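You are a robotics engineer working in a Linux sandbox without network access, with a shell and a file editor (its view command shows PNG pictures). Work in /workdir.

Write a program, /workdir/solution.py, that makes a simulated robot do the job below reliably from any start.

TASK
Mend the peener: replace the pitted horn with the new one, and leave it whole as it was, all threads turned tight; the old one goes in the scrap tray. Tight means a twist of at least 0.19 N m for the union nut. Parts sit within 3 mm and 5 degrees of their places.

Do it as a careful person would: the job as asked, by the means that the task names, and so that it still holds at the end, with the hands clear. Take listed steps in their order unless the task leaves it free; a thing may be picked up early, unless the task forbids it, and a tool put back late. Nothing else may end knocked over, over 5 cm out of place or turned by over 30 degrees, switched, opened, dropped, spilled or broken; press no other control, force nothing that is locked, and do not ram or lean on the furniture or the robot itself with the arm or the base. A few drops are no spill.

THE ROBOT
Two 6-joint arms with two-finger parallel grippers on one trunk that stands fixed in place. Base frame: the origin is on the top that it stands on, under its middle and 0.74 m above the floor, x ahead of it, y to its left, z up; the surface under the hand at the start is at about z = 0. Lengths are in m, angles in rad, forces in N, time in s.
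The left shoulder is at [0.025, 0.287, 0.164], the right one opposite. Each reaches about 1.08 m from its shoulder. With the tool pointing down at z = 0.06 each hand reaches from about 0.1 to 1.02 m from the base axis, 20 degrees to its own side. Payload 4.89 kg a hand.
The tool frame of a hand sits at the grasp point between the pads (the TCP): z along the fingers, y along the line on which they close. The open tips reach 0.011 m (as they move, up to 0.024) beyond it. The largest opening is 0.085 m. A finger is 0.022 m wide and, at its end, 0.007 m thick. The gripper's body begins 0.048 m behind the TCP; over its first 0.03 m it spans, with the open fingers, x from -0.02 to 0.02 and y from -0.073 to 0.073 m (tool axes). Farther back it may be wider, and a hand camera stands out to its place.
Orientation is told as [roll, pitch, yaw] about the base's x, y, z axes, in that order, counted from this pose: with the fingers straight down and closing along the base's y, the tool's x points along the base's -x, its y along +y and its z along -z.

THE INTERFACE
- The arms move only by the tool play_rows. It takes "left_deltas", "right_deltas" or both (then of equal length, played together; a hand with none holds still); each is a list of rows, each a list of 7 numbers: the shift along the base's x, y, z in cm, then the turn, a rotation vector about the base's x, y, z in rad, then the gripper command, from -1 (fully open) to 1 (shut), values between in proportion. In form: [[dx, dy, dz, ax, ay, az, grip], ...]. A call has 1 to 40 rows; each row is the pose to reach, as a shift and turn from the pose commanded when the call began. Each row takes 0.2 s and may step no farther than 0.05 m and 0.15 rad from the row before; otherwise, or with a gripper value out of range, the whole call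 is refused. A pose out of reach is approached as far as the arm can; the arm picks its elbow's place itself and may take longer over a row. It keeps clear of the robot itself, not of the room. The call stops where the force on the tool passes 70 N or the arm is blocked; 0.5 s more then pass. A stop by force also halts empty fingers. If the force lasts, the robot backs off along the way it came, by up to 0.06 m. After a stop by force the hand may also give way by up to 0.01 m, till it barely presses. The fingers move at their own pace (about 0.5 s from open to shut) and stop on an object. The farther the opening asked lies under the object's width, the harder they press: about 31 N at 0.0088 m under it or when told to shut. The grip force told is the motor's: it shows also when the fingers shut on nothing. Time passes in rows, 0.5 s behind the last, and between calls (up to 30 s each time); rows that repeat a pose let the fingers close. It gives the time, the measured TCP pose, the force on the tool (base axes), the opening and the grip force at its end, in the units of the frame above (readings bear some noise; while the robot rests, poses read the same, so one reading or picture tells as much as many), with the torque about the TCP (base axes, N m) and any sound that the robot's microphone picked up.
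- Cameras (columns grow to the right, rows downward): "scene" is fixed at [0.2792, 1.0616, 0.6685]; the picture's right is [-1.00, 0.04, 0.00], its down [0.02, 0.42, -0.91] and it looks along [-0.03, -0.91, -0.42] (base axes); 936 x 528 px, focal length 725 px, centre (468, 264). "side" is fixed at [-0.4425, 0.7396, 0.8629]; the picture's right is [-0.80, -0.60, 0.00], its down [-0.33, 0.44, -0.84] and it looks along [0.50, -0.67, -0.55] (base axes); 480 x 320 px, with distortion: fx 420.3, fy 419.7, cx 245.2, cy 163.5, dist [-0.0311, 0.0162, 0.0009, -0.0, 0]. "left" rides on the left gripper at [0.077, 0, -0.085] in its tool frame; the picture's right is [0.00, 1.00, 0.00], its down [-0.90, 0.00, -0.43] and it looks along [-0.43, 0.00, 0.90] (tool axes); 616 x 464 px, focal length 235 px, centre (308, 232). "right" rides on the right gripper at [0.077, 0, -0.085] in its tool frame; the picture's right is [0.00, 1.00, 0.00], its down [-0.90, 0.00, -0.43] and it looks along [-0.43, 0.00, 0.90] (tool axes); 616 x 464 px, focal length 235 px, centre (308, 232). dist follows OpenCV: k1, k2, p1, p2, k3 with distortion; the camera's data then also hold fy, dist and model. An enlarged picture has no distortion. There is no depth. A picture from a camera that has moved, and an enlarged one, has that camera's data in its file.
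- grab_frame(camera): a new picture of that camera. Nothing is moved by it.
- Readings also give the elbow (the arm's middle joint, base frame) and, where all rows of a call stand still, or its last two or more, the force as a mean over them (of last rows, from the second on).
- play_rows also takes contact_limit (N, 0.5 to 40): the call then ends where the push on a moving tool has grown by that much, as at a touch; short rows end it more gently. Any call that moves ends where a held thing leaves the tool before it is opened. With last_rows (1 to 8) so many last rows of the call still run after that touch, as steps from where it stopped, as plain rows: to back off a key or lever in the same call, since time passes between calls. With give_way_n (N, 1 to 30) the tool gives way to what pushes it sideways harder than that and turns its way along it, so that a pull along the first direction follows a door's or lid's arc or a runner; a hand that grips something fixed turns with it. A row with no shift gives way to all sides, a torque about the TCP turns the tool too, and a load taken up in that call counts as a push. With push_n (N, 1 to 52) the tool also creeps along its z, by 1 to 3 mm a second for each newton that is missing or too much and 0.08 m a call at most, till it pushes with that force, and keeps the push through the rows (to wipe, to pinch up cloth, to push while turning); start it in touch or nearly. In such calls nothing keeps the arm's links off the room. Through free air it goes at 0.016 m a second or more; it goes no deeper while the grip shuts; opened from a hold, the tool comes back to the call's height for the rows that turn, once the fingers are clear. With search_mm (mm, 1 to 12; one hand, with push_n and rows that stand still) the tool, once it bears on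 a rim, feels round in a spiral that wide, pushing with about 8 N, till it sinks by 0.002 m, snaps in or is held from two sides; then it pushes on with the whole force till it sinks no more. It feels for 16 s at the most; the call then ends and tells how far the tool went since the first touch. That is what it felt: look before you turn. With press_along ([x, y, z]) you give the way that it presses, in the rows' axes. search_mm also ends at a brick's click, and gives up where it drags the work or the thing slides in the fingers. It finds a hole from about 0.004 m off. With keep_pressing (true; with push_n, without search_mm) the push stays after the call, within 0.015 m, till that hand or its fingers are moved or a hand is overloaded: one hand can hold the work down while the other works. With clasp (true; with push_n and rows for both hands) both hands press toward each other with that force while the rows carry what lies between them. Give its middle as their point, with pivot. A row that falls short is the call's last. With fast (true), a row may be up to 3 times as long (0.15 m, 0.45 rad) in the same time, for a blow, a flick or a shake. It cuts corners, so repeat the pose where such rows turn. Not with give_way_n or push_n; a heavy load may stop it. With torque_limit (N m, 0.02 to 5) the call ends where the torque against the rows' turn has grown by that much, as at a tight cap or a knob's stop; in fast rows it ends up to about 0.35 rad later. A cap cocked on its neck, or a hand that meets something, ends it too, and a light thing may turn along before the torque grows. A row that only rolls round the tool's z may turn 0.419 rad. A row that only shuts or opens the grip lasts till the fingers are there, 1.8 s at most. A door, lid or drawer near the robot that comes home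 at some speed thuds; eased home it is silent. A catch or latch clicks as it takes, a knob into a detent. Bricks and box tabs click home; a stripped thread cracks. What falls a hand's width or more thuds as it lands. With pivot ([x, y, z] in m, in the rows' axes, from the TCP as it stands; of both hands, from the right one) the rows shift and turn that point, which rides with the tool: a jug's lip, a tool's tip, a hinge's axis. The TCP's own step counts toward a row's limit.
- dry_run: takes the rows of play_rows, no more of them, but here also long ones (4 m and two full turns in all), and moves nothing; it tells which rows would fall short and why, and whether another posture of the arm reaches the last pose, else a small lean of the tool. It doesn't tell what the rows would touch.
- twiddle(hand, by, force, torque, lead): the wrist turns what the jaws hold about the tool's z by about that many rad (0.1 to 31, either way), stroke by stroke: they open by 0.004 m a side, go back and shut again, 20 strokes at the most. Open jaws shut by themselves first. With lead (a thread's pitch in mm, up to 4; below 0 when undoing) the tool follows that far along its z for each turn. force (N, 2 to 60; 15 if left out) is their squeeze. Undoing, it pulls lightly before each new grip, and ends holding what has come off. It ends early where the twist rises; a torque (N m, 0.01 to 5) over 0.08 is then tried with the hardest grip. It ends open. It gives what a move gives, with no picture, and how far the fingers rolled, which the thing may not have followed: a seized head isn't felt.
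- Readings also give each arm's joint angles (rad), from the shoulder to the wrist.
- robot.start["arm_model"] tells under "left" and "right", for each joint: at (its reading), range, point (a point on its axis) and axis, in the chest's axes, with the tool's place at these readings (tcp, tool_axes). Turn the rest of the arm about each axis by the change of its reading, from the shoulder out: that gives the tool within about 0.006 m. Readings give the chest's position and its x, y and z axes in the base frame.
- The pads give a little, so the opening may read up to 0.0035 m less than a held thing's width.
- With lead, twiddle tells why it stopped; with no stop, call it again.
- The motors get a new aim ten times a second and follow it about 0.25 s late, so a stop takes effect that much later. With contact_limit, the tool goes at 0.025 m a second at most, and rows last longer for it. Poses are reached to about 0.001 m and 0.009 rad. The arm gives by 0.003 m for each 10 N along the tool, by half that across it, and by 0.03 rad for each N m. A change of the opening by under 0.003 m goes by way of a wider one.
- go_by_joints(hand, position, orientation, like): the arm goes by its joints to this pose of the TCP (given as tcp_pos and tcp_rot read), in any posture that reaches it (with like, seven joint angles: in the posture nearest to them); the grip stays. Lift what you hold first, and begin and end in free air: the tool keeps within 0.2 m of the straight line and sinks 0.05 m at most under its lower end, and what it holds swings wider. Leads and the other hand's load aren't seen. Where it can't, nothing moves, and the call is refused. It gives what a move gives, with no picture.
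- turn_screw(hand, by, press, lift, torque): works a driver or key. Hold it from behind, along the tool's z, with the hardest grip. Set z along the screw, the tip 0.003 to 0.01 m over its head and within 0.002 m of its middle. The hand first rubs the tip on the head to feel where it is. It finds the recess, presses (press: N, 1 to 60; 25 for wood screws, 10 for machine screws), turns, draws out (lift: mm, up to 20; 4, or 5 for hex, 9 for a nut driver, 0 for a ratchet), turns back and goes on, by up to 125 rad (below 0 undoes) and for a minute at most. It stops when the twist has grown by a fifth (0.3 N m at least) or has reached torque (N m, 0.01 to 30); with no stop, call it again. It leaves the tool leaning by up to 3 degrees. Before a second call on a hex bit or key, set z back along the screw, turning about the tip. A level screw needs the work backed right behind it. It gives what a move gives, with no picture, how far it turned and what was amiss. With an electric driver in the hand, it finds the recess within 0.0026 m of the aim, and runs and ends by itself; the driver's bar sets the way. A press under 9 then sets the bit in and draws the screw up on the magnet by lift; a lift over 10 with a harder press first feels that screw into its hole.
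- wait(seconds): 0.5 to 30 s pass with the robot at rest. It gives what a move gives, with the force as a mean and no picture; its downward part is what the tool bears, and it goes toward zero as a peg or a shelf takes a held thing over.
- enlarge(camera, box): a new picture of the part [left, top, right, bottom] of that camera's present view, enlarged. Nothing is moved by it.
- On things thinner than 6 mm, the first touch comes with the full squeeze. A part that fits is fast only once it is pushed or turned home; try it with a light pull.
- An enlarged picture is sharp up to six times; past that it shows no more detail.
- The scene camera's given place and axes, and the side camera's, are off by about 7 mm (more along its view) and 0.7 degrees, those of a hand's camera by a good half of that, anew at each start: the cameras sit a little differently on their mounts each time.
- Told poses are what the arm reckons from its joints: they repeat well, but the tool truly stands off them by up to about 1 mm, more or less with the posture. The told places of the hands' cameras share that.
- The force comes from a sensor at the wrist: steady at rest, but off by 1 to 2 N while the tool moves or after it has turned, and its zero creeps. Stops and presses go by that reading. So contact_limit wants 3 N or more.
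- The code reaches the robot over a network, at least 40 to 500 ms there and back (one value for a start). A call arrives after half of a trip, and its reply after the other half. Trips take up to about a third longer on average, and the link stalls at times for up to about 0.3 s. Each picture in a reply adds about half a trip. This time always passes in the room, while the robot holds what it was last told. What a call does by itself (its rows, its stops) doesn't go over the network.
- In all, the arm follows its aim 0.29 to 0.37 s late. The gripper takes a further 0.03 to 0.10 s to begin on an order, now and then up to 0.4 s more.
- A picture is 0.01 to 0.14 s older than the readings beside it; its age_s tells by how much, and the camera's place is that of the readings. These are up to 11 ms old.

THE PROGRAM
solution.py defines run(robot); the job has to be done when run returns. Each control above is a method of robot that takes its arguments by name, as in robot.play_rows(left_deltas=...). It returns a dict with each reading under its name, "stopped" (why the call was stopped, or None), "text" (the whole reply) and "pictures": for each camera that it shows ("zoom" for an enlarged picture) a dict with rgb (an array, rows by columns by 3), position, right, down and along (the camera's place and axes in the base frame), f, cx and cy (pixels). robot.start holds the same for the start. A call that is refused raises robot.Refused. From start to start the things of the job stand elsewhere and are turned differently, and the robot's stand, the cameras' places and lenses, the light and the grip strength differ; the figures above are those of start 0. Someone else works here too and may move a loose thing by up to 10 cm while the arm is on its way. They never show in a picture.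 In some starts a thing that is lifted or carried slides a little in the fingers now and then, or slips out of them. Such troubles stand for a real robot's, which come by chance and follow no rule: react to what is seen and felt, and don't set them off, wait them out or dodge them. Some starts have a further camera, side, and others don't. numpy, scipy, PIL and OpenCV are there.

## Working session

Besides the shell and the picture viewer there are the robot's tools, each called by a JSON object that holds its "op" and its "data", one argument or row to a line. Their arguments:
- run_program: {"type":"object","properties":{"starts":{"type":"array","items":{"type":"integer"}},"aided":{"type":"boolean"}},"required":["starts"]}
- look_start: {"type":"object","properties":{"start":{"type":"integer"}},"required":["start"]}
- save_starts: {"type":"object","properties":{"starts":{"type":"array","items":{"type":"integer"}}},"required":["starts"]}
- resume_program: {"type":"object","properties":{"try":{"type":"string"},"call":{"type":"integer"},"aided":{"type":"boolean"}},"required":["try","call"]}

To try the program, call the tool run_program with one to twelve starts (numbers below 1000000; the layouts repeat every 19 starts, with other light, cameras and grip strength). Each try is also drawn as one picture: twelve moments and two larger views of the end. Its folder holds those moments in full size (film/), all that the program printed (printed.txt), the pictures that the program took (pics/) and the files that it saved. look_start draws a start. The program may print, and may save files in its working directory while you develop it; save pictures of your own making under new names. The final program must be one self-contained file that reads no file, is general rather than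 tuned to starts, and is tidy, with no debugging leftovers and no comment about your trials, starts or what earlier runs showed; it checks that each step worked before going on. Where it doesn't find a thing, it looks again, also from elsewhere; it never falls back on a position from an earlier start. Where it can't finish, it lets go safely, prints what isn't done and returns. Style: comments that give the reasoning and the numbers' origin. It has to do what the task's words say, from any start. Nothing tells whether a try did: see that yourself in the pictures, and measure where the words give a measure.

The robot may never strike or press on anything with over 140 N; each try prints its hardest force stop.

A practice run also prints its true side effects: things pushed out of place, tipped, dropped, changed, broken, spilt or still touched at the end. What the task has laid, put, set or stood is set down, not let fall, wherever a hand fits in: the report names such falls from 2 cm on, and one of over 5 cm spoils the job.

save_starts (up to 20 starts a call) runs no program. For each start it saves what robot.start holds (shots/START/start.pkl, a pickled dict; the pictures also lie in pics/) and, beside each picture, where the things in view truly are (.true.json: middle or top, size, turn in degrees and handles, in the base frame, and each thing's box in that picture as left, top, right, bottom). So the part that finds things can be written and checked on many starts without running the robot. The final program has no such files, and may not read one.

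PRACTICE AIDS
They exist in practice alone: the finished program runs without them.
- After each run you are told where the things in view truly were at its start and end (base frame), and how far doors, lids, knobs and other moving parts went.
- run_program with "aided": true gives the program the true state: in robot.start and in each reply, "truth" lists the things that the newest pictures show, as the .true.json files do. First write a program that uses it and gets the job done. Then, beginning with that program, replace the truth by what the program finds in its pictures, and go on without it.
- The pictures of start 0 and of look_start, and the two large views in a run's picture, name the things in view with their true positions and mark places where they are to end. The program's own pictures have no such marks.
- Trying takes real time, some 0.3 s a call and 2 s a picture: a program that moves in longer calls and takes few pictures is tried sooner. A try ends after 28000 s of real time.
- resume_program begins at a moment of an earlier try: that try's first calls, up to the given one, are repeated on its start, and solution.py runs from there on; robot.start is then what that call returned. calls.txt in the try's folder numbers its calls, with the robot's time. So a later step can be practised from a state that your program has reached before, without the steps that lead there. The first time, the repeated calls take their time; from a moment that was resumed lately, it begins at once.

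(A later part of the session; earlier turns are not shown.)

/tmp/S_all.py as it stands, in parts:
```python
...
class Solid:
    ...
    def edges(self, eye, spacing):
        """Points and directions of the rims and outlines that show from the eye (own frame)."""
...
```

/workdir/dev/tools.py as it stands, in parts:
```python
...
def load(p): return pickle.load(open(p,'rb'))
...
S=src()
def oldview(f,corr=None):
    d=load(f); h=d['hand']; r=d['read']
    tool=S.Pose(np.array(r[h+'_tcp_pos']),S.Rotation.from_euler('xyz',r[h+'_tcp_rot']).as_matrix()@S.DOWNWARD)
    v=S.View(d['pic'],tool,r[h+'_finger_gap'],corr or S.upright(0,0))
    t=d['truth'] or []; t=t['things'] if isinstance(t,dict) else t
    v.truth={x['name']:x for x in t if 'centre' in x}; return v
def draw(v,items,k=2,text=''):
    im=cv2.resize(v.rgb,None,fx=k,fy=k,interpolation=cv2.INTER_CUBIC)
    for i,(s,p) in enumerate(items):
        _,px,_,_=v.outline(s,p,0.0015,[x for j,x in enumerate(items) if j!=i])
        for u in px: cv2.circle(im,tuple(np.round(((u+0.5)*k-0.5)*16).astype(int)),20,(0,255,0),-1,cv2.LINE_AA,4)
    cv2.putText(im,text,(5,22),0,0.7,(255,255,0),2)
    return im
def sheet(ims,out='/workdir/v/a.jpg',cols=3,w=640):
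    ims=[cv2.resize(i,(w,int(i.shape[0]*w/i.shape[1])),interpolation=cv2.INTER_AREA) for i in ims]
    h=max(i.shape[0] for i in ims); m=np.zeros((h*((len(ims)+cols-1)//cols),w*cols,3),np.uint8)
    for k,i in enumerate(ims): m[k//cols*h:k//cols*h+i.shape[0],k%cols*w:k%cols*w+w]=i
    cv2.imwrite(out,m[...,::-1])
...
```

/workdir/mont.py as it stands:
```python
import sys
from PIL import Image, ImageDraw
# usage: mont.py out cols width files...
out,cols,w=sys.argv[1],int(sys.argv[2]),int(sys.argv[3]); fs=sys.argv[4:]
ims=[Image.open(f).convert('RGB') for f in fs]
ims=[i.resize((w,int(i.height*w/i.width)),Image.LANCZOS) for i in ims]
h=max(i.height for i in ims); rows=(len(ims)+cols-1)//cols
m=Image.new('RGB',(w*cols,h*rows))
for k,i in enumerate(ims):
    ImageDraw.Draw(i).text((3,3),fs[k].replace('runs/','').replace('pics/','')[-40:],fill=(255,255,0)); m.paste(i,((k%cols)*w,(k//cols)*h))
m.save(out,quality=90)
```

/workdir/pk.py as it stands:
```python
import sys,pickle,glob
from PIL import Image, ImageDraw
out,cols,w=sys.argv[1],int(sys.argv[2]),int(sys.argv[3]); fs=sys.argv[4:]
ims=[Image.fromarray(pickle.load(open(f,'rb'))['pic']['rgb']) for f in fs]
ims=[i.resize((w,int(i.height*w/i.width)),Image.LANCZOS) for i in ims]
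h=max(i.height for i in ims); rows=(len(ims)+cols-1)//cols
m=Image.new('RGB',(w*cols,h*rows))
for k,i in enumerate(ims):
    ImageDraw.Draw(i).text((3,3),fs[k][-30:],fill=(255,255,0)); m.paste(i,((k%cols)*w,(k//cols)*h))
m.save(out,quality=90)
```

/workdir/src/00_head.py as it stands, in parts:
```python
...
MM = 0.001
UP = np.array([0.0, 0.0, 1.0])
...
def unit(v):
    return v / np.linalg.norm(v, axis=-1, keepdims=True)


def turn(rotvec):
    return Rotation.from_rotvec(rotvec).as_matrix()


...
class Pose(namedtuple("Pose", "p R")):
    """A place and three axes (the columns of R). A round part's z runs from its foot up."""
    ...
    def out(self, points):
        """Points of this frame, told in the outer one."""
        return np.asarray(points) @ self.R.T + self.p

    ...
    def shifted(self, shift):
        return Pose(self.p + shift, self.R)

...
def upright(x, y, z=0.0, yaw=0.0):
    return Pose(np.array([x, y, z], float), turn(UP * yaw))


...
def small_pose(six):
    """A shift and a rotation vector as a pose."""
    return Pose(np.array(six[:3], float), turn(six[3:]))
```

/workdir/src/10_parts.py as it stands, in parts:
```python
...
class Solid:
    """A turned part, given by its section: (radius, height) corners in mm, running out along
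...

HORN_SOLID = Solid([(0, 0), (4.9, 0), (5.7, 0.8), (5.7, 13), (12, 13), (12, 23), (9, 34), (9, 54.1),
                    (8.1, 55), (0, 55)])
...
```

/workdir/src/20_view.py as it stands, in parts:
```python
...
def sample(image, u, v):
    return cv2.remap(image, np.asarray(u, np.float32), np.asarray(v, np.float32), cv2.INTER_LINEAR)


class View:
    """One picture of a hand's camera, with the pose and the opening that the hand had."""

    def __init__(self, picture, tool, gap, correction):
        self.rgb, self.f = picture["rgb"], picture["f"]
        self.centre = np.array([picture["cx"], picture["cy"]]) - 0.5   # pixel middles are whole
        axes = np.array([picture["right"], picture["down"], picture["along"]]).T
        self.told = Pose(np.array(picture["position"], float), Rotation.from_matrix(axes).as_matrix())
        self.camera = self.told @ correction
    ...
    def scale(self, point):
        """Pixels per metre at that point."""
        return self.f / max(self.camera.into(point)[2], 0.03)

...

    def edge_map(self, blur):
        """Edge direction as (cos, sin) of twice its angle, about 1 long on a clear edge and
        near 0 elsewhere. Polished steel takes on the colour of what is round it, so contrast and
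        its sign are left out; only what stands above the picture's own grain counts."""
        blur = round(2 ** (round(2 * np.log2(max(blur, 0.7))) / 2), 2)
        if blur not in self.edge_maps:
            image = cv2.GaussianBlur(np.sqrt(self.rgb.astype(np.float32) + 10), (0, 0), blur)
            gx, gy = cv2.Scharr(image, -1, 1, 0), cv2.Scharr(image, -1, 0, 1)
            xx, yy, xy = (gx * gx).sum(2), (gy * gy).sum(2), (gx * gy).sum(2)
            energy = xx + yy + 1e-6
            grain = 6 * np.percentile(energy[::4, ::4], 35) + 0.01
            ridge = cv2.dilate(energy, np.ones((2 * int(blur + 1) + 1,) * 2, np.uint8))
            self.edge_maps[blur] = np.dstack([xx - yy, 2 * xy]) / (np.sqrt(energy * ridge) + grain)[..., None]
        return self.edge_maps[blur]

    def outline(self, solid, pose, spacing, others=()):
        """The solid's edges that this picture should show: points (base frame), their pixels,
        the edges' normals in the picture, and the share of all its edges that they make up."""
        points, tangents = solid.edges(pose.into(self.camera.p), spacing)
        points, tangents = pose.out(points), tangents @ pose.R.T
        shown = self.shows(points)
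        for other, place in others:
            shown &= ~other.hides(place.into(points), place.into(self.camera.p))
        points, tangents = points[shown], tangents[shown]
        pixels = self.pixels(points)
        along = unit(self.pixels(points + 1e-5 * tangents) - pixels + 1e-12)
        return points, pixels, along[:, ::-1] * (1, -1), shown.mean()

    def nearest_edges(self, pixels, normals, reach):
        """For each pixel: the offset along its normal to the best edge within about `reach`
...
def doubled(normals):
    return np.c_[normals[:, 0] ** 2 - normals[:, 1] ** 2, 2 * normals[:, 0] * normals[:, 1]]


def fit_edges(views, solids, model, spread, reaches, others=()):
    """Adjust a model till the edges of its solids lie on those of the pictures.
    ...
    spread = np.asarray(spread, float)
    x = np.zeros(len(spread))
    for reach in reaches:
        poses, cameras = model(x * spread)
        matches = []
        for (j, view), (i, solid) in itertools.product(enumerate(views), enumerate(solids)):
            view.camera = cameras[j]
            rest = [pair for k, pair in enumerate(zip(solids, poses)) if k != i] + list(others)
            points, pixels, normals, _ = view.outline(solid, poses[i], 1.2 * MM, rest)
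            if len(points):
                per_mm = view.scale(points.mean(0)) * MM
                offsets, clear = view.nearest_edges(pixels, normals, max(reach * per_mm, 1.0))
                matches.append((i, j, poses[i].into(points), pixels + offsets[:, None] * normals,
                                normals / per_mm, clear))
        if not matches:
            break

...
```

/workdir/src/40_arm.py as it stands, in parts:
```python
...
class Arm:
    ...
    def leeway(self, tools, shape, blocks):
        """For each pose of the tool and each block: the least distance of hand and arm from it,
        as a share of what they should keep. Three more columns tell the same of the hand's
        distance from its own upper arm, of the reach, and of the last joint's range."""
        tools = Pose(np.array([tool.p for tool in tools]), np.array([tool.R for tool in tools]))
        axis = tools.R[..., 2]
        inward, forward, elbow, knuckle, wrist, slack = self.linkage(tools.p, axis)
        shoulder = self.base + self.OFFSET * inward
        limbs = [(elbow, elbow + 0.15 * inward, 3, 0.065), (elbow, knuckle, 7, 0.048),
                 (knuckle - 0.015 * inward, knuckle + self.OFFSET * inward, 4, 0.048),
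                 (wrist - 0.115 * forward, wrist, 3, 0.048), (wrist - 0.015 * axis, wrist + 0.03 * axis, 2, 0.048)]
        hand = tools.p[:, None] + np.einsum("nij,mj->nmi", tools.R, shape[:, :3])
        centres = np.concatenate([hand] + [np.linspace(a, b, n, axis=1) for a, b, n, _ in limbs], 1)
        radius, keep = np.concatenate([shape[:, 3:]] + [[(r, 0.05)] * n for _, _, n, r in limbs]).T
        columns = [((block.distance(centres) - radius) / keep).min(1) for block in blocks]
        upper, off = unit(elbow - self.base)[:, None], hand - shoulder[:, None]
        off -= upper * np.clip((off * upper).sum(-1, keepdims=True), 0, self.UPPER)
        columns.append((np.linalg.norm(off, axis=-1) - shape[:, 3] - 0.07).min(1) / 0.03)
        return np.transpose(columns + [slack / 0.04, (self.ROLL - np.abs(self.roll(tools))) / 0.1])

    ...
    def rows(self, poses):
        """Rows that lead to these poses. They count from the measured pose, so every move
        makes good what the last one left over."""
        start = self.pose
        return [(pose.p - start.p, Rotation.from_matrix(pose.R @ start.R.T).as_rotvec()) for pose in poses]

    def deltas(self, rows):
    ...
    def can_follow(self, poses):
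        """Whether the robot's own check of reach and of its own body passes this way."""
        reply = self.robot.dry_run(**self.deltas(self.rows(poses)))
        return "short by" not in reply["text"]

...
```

{"op": "run_program", "data": {
  "starts": [4],
  "aided": true
}}

```text
start 4: the program ran to its end; ended at 31 s after 18 calls; force stops 0; side effects: none; picture: runs/010_start4/film.png
truly, at the start (base frame, m): horn middle [0.293, 0.273, 0.028], turned 102.0 degrees; shot chamber middle [0.175, 0.15, 0.121], turned -90.0 degrees; union nut middle [0.175, 0.15, 0.092], turned -90.0 degrees; scrap tray top [0.245, -0.07, 0.004], turned -90.0 degrees; leaflet middle [0.442, 0.117, 0.133], turned -86.0 degrees; sleeve carton middle [0.54, 0.73, 0.03], turned -83.0 degrees
truly, at the end (base frame, m): horn middle [0.293, 0.273, 0.028], turned 102.0 degrees; shot chamber middle [0.175, 0.15, 0.121], turned -90.0 degrees; union nut middle [0.175, 0.15, 0.092], turned -90.0 degrees; scrap tray top [0.245, -0.07, 0.004], turned -90.0 degrees; leaflet middle [0.442, 0.117, 0.133], turned -86.0 degrees; scrap tray middle [0.245, -0.07, 0.014], turned -90.0 degrees
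```

```bash
cd /workdir && cut -c1-900 runs/010_start4/log.txt; python3 mont.py v/a.jpg 2 700 runs/010_start4/pics/*.png
```

```text
DRY {'stopped': None, 'text': 'every row is in reach', 'every row is in reach': '', 'truth': [{'name': 'horn', 'centre': [0.293, 0.273, 0.028], 'size': [0.024, 0.024, 0.055], 'yaw': 102.0, 'tilt': 0, 'foot_top_z': [0.0, 0.055]}, {'name': 'shot chamber', 'centre': [0.175, 0.15, 0.121], 'size': [0.034, 0.034, 0.042], 'yaw': -90.0, 'tilt': 0, 'foot_top_z': [0.1, 0.142]}, {'name': 'union nut', 'centre': [0.175, 0.15, 0.092], 'size': [0.047, 0.047, 0.039], 'yaw': -90.0, 'tilt': 0, 'foot_top_z': [0.072, 0.111]}, {'name': 'scrap tray', 'top': [0.245, -0.07, 0.004], 'size': [0.114, 0.094], 'yaw': -90.0}, {'name': 'leaflet', 'centre': [0.442, 0.117, 0.133], 'size': [0.42, 0.193, 0.265], 'yaw': -86.0, 'tilt': 0, 'foot_top_z': [0.0, 0.265]}, {'name': 'sleeve carton', 'centre': [0.54, 0.73, 0.03], 'size': [0.13, 0.09, 0.06], 'yaw': -83.0, 'tilt': 0, 'foot_top_z': [0.0, 0.06]}], 'pictures': {}}
park 4.9 [-0.0739 -0.1602  0.6802] [-0.007 -0.007  1.571] q [ 1.576 -0.105  0.     0.651  0.553  1.578  0.005] roll -0.006346908010441803 elbow [ 0.0529 -0.4649  0.5871] [ 0.0604 -0.4645  0.5865] [-1.4 -1.1 -1.2]
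over 8.7 [0.2494 0.0398 0.3599] [ 0.005 -0.005  0.002] q [ 0.792 -0.209  0.     1.723  1.515  1.578  0.792] roll 0.7941027509411824 elbow [-0.0071  0.4779  0.58  ] [-0.0015  0.4825  0.5796] [-0.6  0.1  0.1]
r1 16.1 [0.2497 0.0397 0.3599] [-0.007  0.007  2.695] q [ 0.792 -0.209  0.     1.724  1.52   1.581 -2.796] roll -2.795312434281161 elbow [-0.0071  0.4779  0.58  ] [-0.002   0.483   0.5795] [-1.5 -8.3  1.4]
DRY {'stopped': None, 'text': 'left hand would fall short: row 9, 10, 11, 12, 13 (row 9: joint 6 at its end (1 is at the shoulder); short by 0.001 m and 2.723 rad; another posture of the arm reaches the last pose)', 'left hand would fall short': 'row 9, 10, 11, 12, 13 (row 9: joint 6 at its end (1 is at the shoulder); short by 0.001 m and 2.723 rad; another posture of the arm reaches the last pose)', 'truth': [{'name': 'horn', 'centre': [0.293, 0.273, 0.028], 'size': [0.024, 0.024, 0.055], 'yaw': 102.0, 'tilt': 0, 'foot_top_z': [0.0, 0.055]}, {'name': 'shot chamber', 'centre': [0.175, 0.15, 0.121], 'size': [0.034, 0.034, 0.042], 'yaw': -90.0, 'tilt': 0, 'foot_top_z': [0.1, 0.142]}, {'name': 'union nut', 'centre': [0.175, 0.15, 0.092], 'size': [0.047, 0.047, 0.039], 'yaw': -90.0, 'tilt': 0, 'foot_top_z': [0.072, 0.111]}, {'name': 'scrap tray', 'top': [0.245, -0.07, 0.004], 'size': [0.114,
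r2 25.1 [0.2503 0.0404 0.3596] [-0.743  0.295  1.091] q [ 0.785 -0.56   0.     2.299  2.527  1.569  1.991] roll 1.9916025582030155 elbow [-0.1051  0.575   0.5242] [-0.0999  0.5797  0.5237] [-0.4  4.  -1.2]
r3 29.2 [0.2498 0.0393 0.3605] [-0.001  0.     0.005] q [ 0.787 -0.209  0.     1.721  1.515  1.571  0.792] roll 0.792598045553283 elbow [-0.0069  0.4769  0.5799] [-0.0019  0.4823  0.5796] [-0.5 -0.1  0.1]
(0.096, -0.204, 0.03, 0) [[13.0263  7.329  15.5274]] {'stopped': None, 'text': 'every row is in reach', 'every row is in reach': '', 'truth': [{'name': 'horn', 'centre': [0.293, 0.273, 0.028], 'size': [0.024, 0.024, 0.055], 'yaw': 102.0, 'tilt': 0, 'foot_top_z': [0.0, 0.055]}, {'name': 'shot chamber', 'centre': [0.175, 0.15, 0.121], 'size': [0.034, 0.034, 0.042], 'yaw': -90.0, 'tilt': 0, 'foot_top_z': [0.1, 0.142]}, {'name': 'union nut', 'centre': [0.175, 0.15, 0.092], 'size': [0.047, 0.047, 0.039], 'yaw': -90.0, 'tilt': 0, 'foot_top_z': [0.072, 0.111]}, {'name': 'scrap tray', 'top': [0.245, -0.07, 0.004], 'size': [0.114, 0.094], 'yaw': -90.0}, {'name': 'leaflet', 'centre': [0.442, 0.117, 0.133], 'size': [0.42, 0.193, 0.265], 'yaw': -86.0, 'tilt': 0, 'foot_top_z': [0.0, 0.265]}, {'name': 'scrap tray', 'centre': [0.245, -0.07, 0.014], 'size': [0.13, 0.11, 0.028], 'yaw': -90.0, 'tilt': 0, 
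(0.195, -0.27, 0.03, 0) [[13.2519  5.3747 16.6404]] {'stopped': None, 'text': 'every row is in reach', 'every row is in reach': '', 'truth': [{'name': 'horn', 'centre': [0.293, 0.273, 0.028], 'size': [0.024, 0.024, 0.055], 'yaw': 102.0, 'tilt': 0, 'foot_top_z': [0.0, 0.055]}, {'name': 'shot chamber', 'centre': [0.175, 0.15, 0.121], 'size': [0.034, 0.034, 0.042], 'yaw': -90.0, 'tilt': 0, 'foot_top_z': [0.1, 0.142]}, {'name': 'union nut', 'centre': [0.175, 0.15, 0.092], 'size': [0.047, 0.047, 0.039], 'yaw': -90.0, 'tilt': 0, 'foot_top_z': [0.072, 0.111]}, {'name': 'scrap tray', 'top': [0.245, -0.07, 0.004], 'size': [0.114, 0.094], 'yaw': -90.0}, {'name': 'leaflet', 'centre': [0.442, 0.117, 0.133], 'size': [0.42, 0.193, 0.265], 'yaw': -86.0, 'tilt': 0, 'foot_top_z': [0.0, 0.265]}, {'name': 'scrap tray', 'centre': [0.245, -0.07, 0.014], 'size': [0.13, 0.11, 0.028], 'yaw': -90.0, 'tilt': 0, '
(0.141, 0.228, 0.06, 0) [[-0.1396  0.262  23.7659]] {'stopped': None, 'text': "left hand would fall short: row 14 (row 14: the arm would meet the robot's body; short by 0.053 m and 0.0 rad; no clear posture reaches the last pose from here; it does with the tool turned by [0.192, 0.192, 0.0] rad about the base axes)", 'left hand would fall short': "row 14 (row 14: the arm would meet the robot's body; short by 0.053 m and 0.0 rad; no clear posture reaches the last pose from here; it does with the tool turned by [0.192, 0.192, 0.0] rad about the base axes)", 'truth': [{'name': 'horn', 'centre': [0.293, 0.273, 0.028], 'size': [0.024, 0.024, 0.055], 'yaw': 102.0, 'tilt': 0, 'foot_top_z': [0.0, 0.055]}, {'name': 'shot chamber', 'centre': [0.175, 0.15, 0.121], 'size': [0.034, 0.034, 0.042], 'yaw': -90.0, 'tilt': 0, 'foot_top_z': [0.1, 0.142]}, {'name': 'union nut', 'centre': [0.175, 0.15, 0.092
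(0.141, 0.228, 0.06, 1.5) [[0.8064 0.262  8.7659]] {'stopped': None, 'text': "left hand would fall short: row 14 (row 14: the arm would meet the robot's body; short by 0.08 m and 0.0 rad; no clear posture reaches the last pose from here; it does with the tool turned by [-0.017, -0.262, 0.0] rad about the base axes)", 'left hand would fall short': "row 14 (row 14: the arm would meet the robot's body; short by 0.08 m and 0.0 rad; no clear posture reaches the last pose from here; it does with the tool turned by [-0.017, -0.262, 0.0] rad about the base axes)", 'truth': [{'name': 'horn', 'centre': [0.293, 0.273, 0.028], 'size': [0.024, 0.024, 0.055], 'yaw': 102.0, 'tilt': 0, 'foot_top_z': [0.0, 0.055]}, {'name': 'shot chamber', 'centre': [0.175, 0.15, 0.121], 'size': [0.034, 0.034, 0.042], 'yaw': -90.0, 'tilt': 0, 'foot_top_z': [0.1, 0.142]}, {'name': 'union nut', 'centre': [0.175, 0.15, 0.09
(0.16, 0.28, 0.06, 0) [[-2.3623 -0.0753 27.9224]] {'stopped': None, 'text': "left hand would fall short: row 14 (row 14: the arm would meet the robot's body; short by 0.102 m and 0.0 rad; no clear posture reaches the last pose from here; it does with the tool turned by [0.367, 0.367, 0.0] rad about the base axes)", 'left hand would fall short': "row 14 (row 14: the arm would meet the robot's body; short by 0.102 m and 0.0 rad; no clear posture reaches the last pose from here; it does with the tool turned by [0.367, 0.367, 0.0] rad about the base axes)", 'truth': [{'name': 'horn', 'centre': [0.293, 0.273, 0.028], 'size': [0.024, 0.024, 0.055], 'yaw': 102.0, 'tilt': 0, 'foot_top_z': [0.0, 0.055]}, {'name': 'shot chamber', 'centre': [0.175, 0.15, 0.121], 'size': [0.034, 0.034, 0.042], 'yaw': -90.0, 'tilt': 0, 'foot_top_z': [0.1, 0.142]}, {'name': 'union nut', 'centre': [0.175, 0.15, 0.092],
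(0.03, 0, 0.06, 0) [[ 8.6546  4.7391 15.3152]] {'stopped': None, 'text': "left hand would fall short: row 13, 14 (row 13: the arm would meet the robot's body; short by 0.023 m and 0.0 rad; no clear posture reaches the last pose from here)", 'left hand would fall short': "row 13, 14 (row 13: the arm would meet the robot's body; short by 0.023 m and 0.0 rad; no clear posture reaches the last pose from here)", 'truth': [{'name': 'horn', 'centre': [0.293, 0.273, 0.028], 'size': [0.024, 0.024, 0.055], 'yaw': 102.0, 'tilt': 0, 'foot_top_z': [0.0, 0.055]}, {'name': 'shot chamber', 'centre': [0.175, 0.15, 0.121], 'size': [0.034, 0.034, 0.042], 'yaw': -90.0, 'tilt': 0, 'foot_top_z': [0.1, 0.142]}, {'name': 'union nut', 'centre': [0.175, 0.15, 0.092], 'size': [0.047, 0.047, 0.039], 'yaw': -90.0, 'tilt': 0, 'foot_top_z': [0.072, 0.111]}, {'name': 'scrap tray', 'top': [0.245, -0.07, 0.004], 'size': 
(0.083, -0.033, 0.06, -3) [[ 9.727   5.5212 10.7038]] {'stopped': None, 'text': 'every row is in reach', 'every row is in reach': '', 'truth': [{'name': 'horn', 'centre': [0.293, 0.273, 0.028], 'size': [0.024, 0.024, 0.055], 'yaw': 102.0, 'tilt': 0, 'foot_top_z': [0.0, 0.055]}, {'name': 'shot chamber', 'centre': [0.175, 0.15, 0.121], 'size': [0.034, 0.034, 0.042], 'yaw': -90.0, 'tilt': 0, 'foot_top_z': [0.1, 0.142]}, {'name': 'union nut', 'centre': [0.175, 0.15, 0.092], 'size': [0.047, 0.047, 0.039], 'yaw': -90.0, 'tilt': 0, 'foot_top_z': [0.072, 0.111]}, {'name': 'scrap tray', 'top': [0.245, -0.07, 0.004], 'size': [0.114, 0.094], 'yaw': -90.0}, {'name': 'leaflet', 'centre': [0.442, 0.117, 0.133], 'size': [0.42, 0.193, 0.265], 'yaw': -86.0, 'tilt': 0, 'foot_top_z': [0.0, 0.265]}, {'name': 'scrap tray', 'centre': [0.245, -0.07, 0.014], 'size': [0.13, 0.11, 0.028], 'yaw': -90.0, 'tilt': 0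,
```

View /workdir/v/a.jpg

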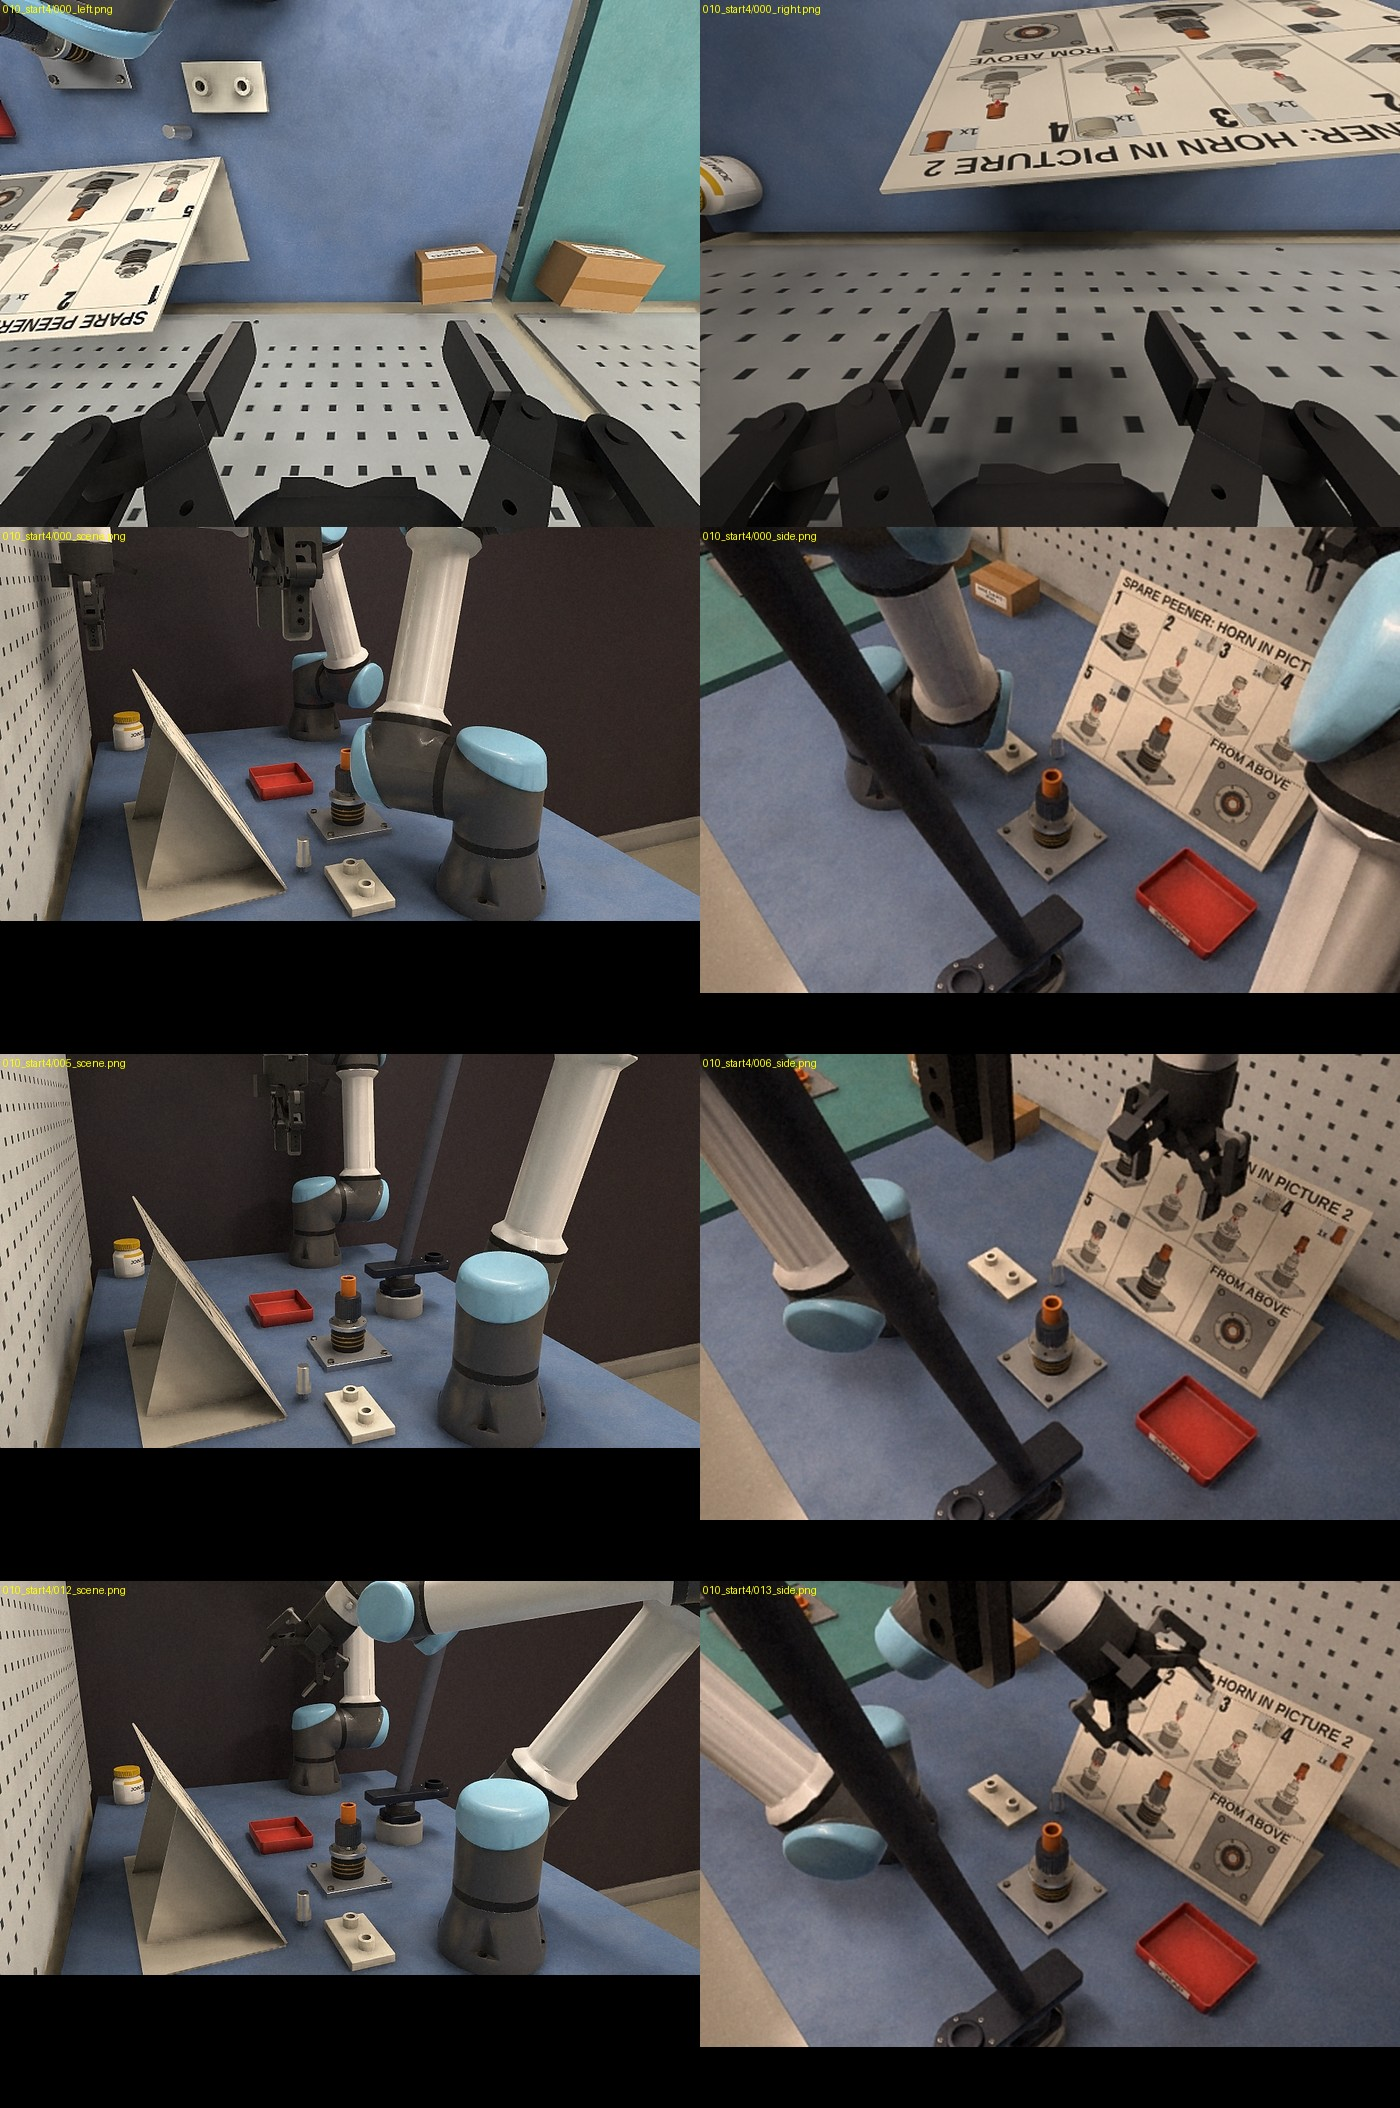

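```bash
cd /workdir && python3 - <<'E'
s=open('src/20_view.py').read()
a=s.index('    def edge_map'); b=s.index('    def outline')
s=s[:a]+'''    def edge_map(self, blur):
        blur = round(2 ** (round(2 * np.log2(max(blur, 0.7))) / 2), 2)
        if blur not in self.edge_maps:
            self.edge_maps[blur] = edge_field(self.rgb, blur)
        return self.edge_maps[blur]

    def colours(self, points):
        pixels = self.pixels(points)
        return sample(self.rgb, pixels[..., 0], pixels[..., 1])

'''+s[b:]
s=s.replace('''class View:''','''def edge_field(rgb, blur):
    """Edge direction as (cos, sin) of twice its angle, about 1 long on a clear edge and near 0
    elsewhere. Polished steel mirrors what is round it, so contrast and its sign are left out:
    all that stands above the picture's own grain counts alike. Changes of hue weigh more than
    those of brightness, which shadows and sheen make too."""
    image = cv2.GaussianBlur(np.sqrt(rgb.astype(np.float32) + 10), (0, 0), blur)
    image = cv2.transform(image, 2.5 * np.eye(3) - 0.5)
    gx, gy = cv2.Scharr(image, -1, 1, 0), cv2.Scharr(image, -1, 0, 1)
    xx, yy, xy = (cv2.transform(a * b, np.ones((1, 3))) for a, b in ((gx, gx), (gy, gy), (gx, gy)))
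    energy = xx + yy
    grain = 6 * np.percentile(energy[energy > 1e-6][::7], 35)
    ridge = cv2.dilate(energy, np.ones((2 * int(blur + 1) + 1,) * 2, np.uint8))
    return np.dstack([xx - yy, 2 * xy]) / (ridge + grain)[..., None]


class View:''')
s=s.replace('''        """The solid's edges that this picture should show: points (base frame), their pixels,
        the edges' normals in the picture, and the share of all its edges that they make up."""''','''        """The solid's edges that this picture should show: points (base frame), their pixels,
        and the edges' normals in the picture."""''').replace("along[:, ::-1] * (1, -1), shown.mean()","along[:, ::-1] * (1, -1)").replace("points, pixels, normals, _ = view.outline","points, pixels, normals = view.outline")
s=s.rstrip()+'''


def agreement(views, solid, pose, others=()):
    """How much of the solid's outline the pictures bear out, from 0 to 1."""
    marks = []
    for view in views:
        _, pixels, normals = view.outline(solid, pose, 1.5 * MM, others)
        if len(pixels):
            allowed = max(0.4 * MM * view.scale(pose.p), 0.9)
            offsets, clear = view.nearest_edges(pixels, normals, allowed)
            marks.extend(clear * np.exp(-0.5 * (offsets / allowed) ** 2))
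    return np.sum(marks) / max(len(marks), 40)   # a short piece of outline proves little


def best_match(views, solid, poses, shifts, others=()):
    """Of all the poses with all the shifts, the one whose outline meets the most edges."""
    scores = np.zeros((len(poses), len(shifts)))
    for score, pose in zip(scores, poses):
        count = 0
        for view in views:
            points, _, normals = view.outline(solid, pose, 2 * MM, others)
            if len(points):
                pixels = view.pixels(points + shifts[:, None])
                values = sample(view.edge_map(0.55 * MM * view.scale(pose.p)), pixels[..., 0], pixels[..., 1])
                score += np.maximum((values * doubled(normals)).sum(-1), 0).sum(1)
                count += len(points)
        score /= max(count, 30)
    i, j = np.unravel_index(scores.argmax(), scores.shape)
    return poses[i].shifted(shifts[j])


def lattice(*spans):
    """All points of a grid; each span is (first, last, step) in mm."""
    axes = [np.arange(first, last + step / 2, step) for first, last, step in spans]
    return np.stack(np.meshgrid(*axes, indexing="ij"), -1) * MM


def level_shifts(reach):
    return lattice((-reach, reach, 1), (-reach, reach, 1), (0, 0, 1)).reshape(-1, 3)


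def refine(views, solid, pose, spread, others=()):
    """Fit one solid; `spread` is how far it may shift along and turn about the base's axes."""
    middle = pose.out(UP * solid.height / 2)

    def moved(x):
        return Pose(middle + x[:3] + turn(x[3:]) @ (pose.p - middle), turn(x[3:]) @ pose.R)

    cameras = [view.camera for view in views]
    return moved(fit_edges(views, [solid], lambda x: ([moved(x)], cameras), spread, (2, 1.2, 0.7, 0.4), others))


'''
open('src/20_view.py','w').write(s)

s=open('src/40_arm.py').read()
s=s.replace('''        start = self.pose
        return [(pose.p - start.p, Rotation.from_matrix(pose.R @ start.R.T).as_rotvec()) for pose in poses]
''','''        start, rows, last = self.pose, [], np.zeros(3)
        for pose in poses:
            spin = Rotation.from_matrix(pose.R @ start.R.T).as_rotvec() + 1e-12
            last = min(spin, spin - 2 * np.pi * unit(spin), key=lambda way: np.linalg.norm(way - last))
            rows.append((pose.p - start.p, last))
        return rows
''').replace('shape[:, 3] - 0.07).min(1)','shape[:, 3] - 0.095).min(1)').replace('return "short by" not in reply["text"]','return "fall short" not in reply["text"]')
open('src/40_arm.py','w').write(s)
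E
cat > dev/t3.py <<'E'
from tools import *
L=load('layouts.pkl'); C={}
solids=[S.BODY_SOLID,S.CHAMBER_SOLID,S.NUT_SOLID]; zs=[0,0.1,0.072]
for s in (0,1,2,3,4,5,6,7,8,12,14,17,15):
    vs=[oldview(f) for f in sorted(glob.glob(f'../runs/009_start{s}/*_calz.pkl') if s!=15 else glob.glob('../runs/003_start15/l*_topz.pkl'))]
    P=L[s]['union nut']['centre']
    def model(x):
        c=S.small_pose(x[2:])
        return [S.upright(P[0]+x[0],P[1]+x[1],z) for z in zs],[v.told@c for v in vs]
    t=time.time()
    x=S.fit_edges(vs,solids,model,[.005,.005,.004,.004,.004,.01,.01,.01],[5,4,3,2,1,.6,.4,.3])
    Ps,Cs=model(x)
    for v,c in zip(vs,Cs): v.camera=c
    it=list(zip(solids,Ps))
    print(s,x*1000,'%.1fs'%(time.time()-t),np.array([[S.agreement([v],so,p,[o for o in it if o[0] is not so]) for v in vs] for so,p in it]).ravel())
    C[s]=(x[2:],Ps[0].p)
pickle.dump(C,open('cal.pkl','wb'))
E
cd dev; python3 t3.py
```

```text
0 [-0.54 -0.02 -1.84  0.77 -4.55  2.78  2.33 -5.5 ] 0.4s [0.52 0.47 0.56 0.49 0.71 0.67 0.64 0.69 0.47 0.46 0.42 0.45]
1 [ 0.52  0.74 -3.93 -1.49  2.62  3.82  3.89 -0.97] 0.4s [0.49 0.46 0.53 0.46 0.73 0.7  0.71 0.66 0.47 0.4  0.42 0.48]
2 [ 0.15  0.64 -2.62  1.88 -2.32  1.31 -4.13 -2.69] 0.4s [0.53 0.48 0.53 0.47 0.6  0.71 0.66 0.72 0.45 0.37 0.48 0.48]
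3 [-0.92 -0.58 -4.47 -3.01  3.97 -0.11  6.45 -7.02] 0.4s [0.54 0.47 0.58 0.47 0.72 0.7  0.67 0.68 0.46 0.48 0.41 0.48]
4 [-0.51  0.73 -0.29 -0.01  1.47  1.8  -0.13  1.17] 0.4s [0.54 0.39 0.39 0.56 0.53 0.78 0.78 0.63 0.49 0.48 0.48 0.52]
5 [  0.65   0.07  -7.86  -0.48   4.19   9.29  21.59 -10.93] 0.4s [0.27 0.2  0.21 0.32 0.24 0.2  0.22 0.32 0.27 0.14 0.16 0.3 ]
6 [-0.06  0.6  -2.46  4.93  6.61  9.08 11.47  1.4 ] 0.4s [0.53 0.49 0.53 0.51 0.73 0.74 0.7  0.75 0.48 0.52 0.47 0.5 ]
7 [ -0.45  -0.67  -1.72  -1.62   2.9    4.1  -12.11   5.4 ] 0.4s [0.52 0.48 0.54 0.44 0.64 0.7  0.67 0.71 0.45 0.4  0.47 0.47]
8 [ -0.93   1.07   4.54   2.79   3.75   8.35 -11.25   0.7 ] 0.4s [0.49 0.47 0.52 0.49 0.74 0.76 0.68 0.73 0.42 0.45 0.45 0.47]
12 [ 0.07  0.39  0.44 -0.15  1.34  9.36  9.96 -4.1 ] 0.3s [0.47 0.42 0.53 0.46 0.76 0.71 0.72 0.74 0.48 0.51 0.46 0.48]
14 [  0.65  -1.07  -4.11  -5.36   5.8   -9.29 -13.37  15.41] 0.4s [0.51 0.49 0.6  0.66 0.77 0.76 0.62 0.56 0.42 0.43 0.43 0.41]
17 [  0.39  -0.58   0.74  -3.28   6.58   0.25   7.01 -15.4 ] 0.4s [0.55 0.49 0.57 0.4  0.73 0.66 0.61 0.6  0.51 0.52 0.51 0.44]
15 [ 0.03  0.97 -4.75  3.42 -1.02 10.51  4.6   4.83] 0.4s [0.48 0.42 0.44 0.42 0.75 0.75 0.73 0.75 0.51 0.51 0.5  0.52]
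```

```bash
cd /workdir/dev && cat > hough.py <<'E'
from tools import *
def hough(pairs,rs,zs):
    """pairs: (view,pose). image of mean edge response along circles (r,z)"""
    a=np.linspace(0,2*np.pi,72,endpoint=False); out=np.zeros((len(zs),len(rs)))
    for v,pose in pairs:
        E=v.edge_map(1.0)
        for i,z in enumerate(zs):
            p=np.stack([rs[:,None]*np.cos(a),rs[:,None]*np.sin(a),z+0*rs[:,None]*a],-1)*1e-3
            t=np.stack([-np.sin(a),np.cos(a),0*a],-1)
            u=v.pixels(pose.out(p)); d=S.unit(v.pixels(pose.out(p+1e-5*t))-u); n=d[...,::-1]*(1,-1)
            val=S.sample(E,u[...,0],u[...,1])
            out[i]+=(np.maximum(val[...,0]*(n[...,0]**2-n[...,1]**2)+val[...,1]*2*n[...,0]*n[...,1],0)**2).mean(1)
    return out/len(pairs)
def peaks(h,rs,zs,n=10):
    from scipy import ndimage
    m=(h==ndimage.maximum_filter(h,(9,7))); I=np.argwhere(m); I=I[np.argsort(-h[m])][:n]
    return ' '.join('(%.1f,%.1f:%.2f)'%(rs[j],zs[i],h[i,j]) for i,j in I)
if __name__=='__main__':
    C=load('cal.pkl'); pairs=[]
    for s in (0,1,2,3,6,8,12):
        for f in sorted(glob.glob(f'../runs/009_start{s}/*_calz.pkl')): pairs.append((oldview(f,S.small_pose(C[s][0])),S.upright(*C[s][1])))
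    rs=np.arange(4,37,.1); zs=np.arange(50,146,.2)
    print('stack',peaks(hough(pairs,rs,zs),rs,zs,12))
    c=S.small_pose(C[15][0]); P=S.upright(*C[15][1])
    for nm,fs in dict(horn=['007_start15/l19_slee_leftz','008_start15/l08_horninz'],bare=['007_start15/l27_horn_handz','008_start15/l05_hornz'],sleeve=['007_start15/l11_cham_leftz','008_start15/l13_sleeinz'],cham=['008_start15/l18_chaminz','007_start15/l03_nut_leftz']).items():
        print(nm,peaks(hough([(oldview('../runs/'+f+'.pkl',c),P) for f in fs],rs,zs),rs,zs,12))
E
python3 hough.py; cd ..; python3 pk.py v/a.jpg 5 380 runs/009_start{2,8,17}/*{12_hornz,14_hornz,16_hornz,20_heldz,22_heldz}.pkl runs/009_start{0,3,6,14}/*{12_hornz,14_hornz,16_hornz,20_heldz,22_heldz}.pkl runs/009_start12/*hornz.pkl runs/009_start{4,5,7}/*12_hornz.pkl
```

```text
stack (13.3,142.0:0.70) (9.4,141.4:0.59) (10.1,143.0:0.39) (13.7,111.0:0.36) (11.1,145.0:0.29) (12.3,139.8:0.25) (11.5,138.2:0.25) (22.4,111.6:0.23) (33.7,61.6:0.22) (34.2,58.4:0.22) (23.4,108.6:0.20) (13.7,113.8:0.20)
horn (9.1,117.6:0.26) (34.2,58.8:0.20) (8.3,120.0:0.19) (34.4,55.6:0.17) (17.7,74.6:0.17) (16.6,75.0:0.16) (12.9,77.0:0.16) (16.6,73.8:0.16) (33.2,59.4:0.15) (33.3,56.4:0.14) (17.4,77.4:0.14) (17.8,76.8:0.13)
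bare (6.5,74.6:0.18) (6.9,75.4:0.18) (34.0,59.8:0.18) (12.2,114.4:0.17) (17.0,77.2:0.17) (6.0,73.0:0.17) (17.9,63.4:0.16) (7.7,77.4:0.15) (18.8,66.4:0.14) (19.0,67.4:0.14) (18.1,76.4:0.12) (17.7,74.8:0.12)
sleeve (12.9,100.4:0.22) (12.3,97.6:0.22) (9.1,118.8:0.22) (34.1,58.6:0.22) (33.2,58.8:0.19) (17.3,98.0:0.19) (13.4,98.4:0.17) (12.9,96.8:0.17) (17.9,100.2:0.16) (9.6,104.0:0.16) (8.3,121.2:0.16) (35.3,53.8:0.16)
cham (17.2,102.8:0.19) (34.1,57.6:0.18) (12.8,141.2:0.17) (17.9,104.6:0.17) (34.4,54.8:0.17) (18.3,101.0:0.17) (17.9,99.4:0.15) (11.6,137.6:0.15) (34.4,59.4:0.15) (11.2,144.2:0.15) (33.1,58.0:0.15) (14.2,140.6:0.15)
```

View /workdir/v/a.jpg

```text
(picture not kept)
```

```bash
cd /workdir && python3 - <<'E'
s=open('src/10_parts.py').read()
a=s.index('HORN_SOLID')
s=s[:a]+'''HORN_SOLID = Solid([(0, 0), (4.8, 0), (5.8, 1), (5.8, 13), (12, 13), (12, 23), (9, 34), (9, 54.2),
                    (8.2, 55), (0, 55)])
SLEEVE_SOLID = Solid([(12.5, 0), (17.2, 0), (17.2, 21.6), (12.5, 21.6), (12.5, 0)])
CHAMBER_SOLID = Solid([(9.5, 0), (17.2, 0), (17.2, 5), (13.25, 5), (13.25, 41.7), (9.5, 41.7), (9.5, 0)])
NUT_SOLID = Solid([(18.5, 0), (23.4, 0), (23.4, 34), (22.6, 39), (13.75, 39), (13.75, 34), (18.5, 34), (18.5, 0)])
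BODY_SOLID = Solid([(0, 12), (29, 12), (29, 54), (34, 54), (34, 60), (18, 60), (18, 77), (17, 78), (6.5, 78), (6.5, 64), (0, 64)])


'''
open('src/10_parts.py','w').write(s)
E
cd dev; cat > t4.py <<'E'
from tools import *
R='../runs/007_start15/'
P=S.upright(.275,0); at=lambda z:P.shifted([0,0,z])
B=(S.BODY_SOLID,P);H=(S.HORN_SOLID,at(.065));Sl=(S.SLEEVE_SOLID,at(.078));Ch=(S.CHAMBER_SOLID,at(.1))
ims=[]
for f,items in (('l05_nut_Sz',[Ch,B,Sl]),('l21_slee_Sz',[H,B]),('l29_horn_Sz',[B])):
    v=oldview(R+f+'.pkl'); v.hand_depth=np.full((999,999),np.inf)
    sh=S.lattice((-40,40,1),(0,0,1),(-40,40,1)).reshape(-1,3)
    b=S.best_match([v],items[0][0],[items[0][1]],sh); d=b.p-items[0][1].p
    x=S.fit_edges([v],[i[0] for i in items[:1]],lambda x:([i[1].shifted(d+x) for i in items[:1]],[v.camera]),[.003]*3,(2,1,.5))
    it=[(s,p.shifted(d+x)) for s,p in items]; c=v.pixels(it[0][1].p*[1,1,0]+[0,0,(d+x)[2]+.1]); k=4; sc=v.scale(P.p); print(sc,d)
    im=draw(v,it,k); c=(c*k).astype(int); h=int(.055*sc*k)
    ims.append(im[max(0,c[1]-h):c[1]+h,c[0]-int(h*.7):c[0]+int(h*.7)])
sheet(ims,cols=3,w=640)
E
python3 t4.py
```

```text
3100.941420909754 [ 0.    0.   -0.01]Traceback (most recent call last):
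  File "/workdir/dev/t4.py", line 12, in <module>
    im=draw(v,it,k); c=(c*k).astype(int); h=int(.055*sc*k)
  File "/workdir/dev/tools.py", line 18, in draw
    _,px,_,_=v.outline(s,p,0.0015,[x for j,x in enumerate(items) if j!=i])
    ^^^^^^^^
ValueError: not enough values to unpack (expected 4, got 3)
```

View /workdir/v/a.jpg

```text
The path /workdir/v/a.jpg does not exist. Please provide a valid path.
```

```bash
cd /workdir/dev; sed -i 's/_,px,_,_=v.outline/_,px,_=v.outline/' tools.py; python3 t4.py
```

```text
3100.941420909754 [ 0.    0.   -0.01]
3100.941420909754 [ 0.    0.   -0.01]
4199.112562944767 [ 0.    0.   -0.01]
```

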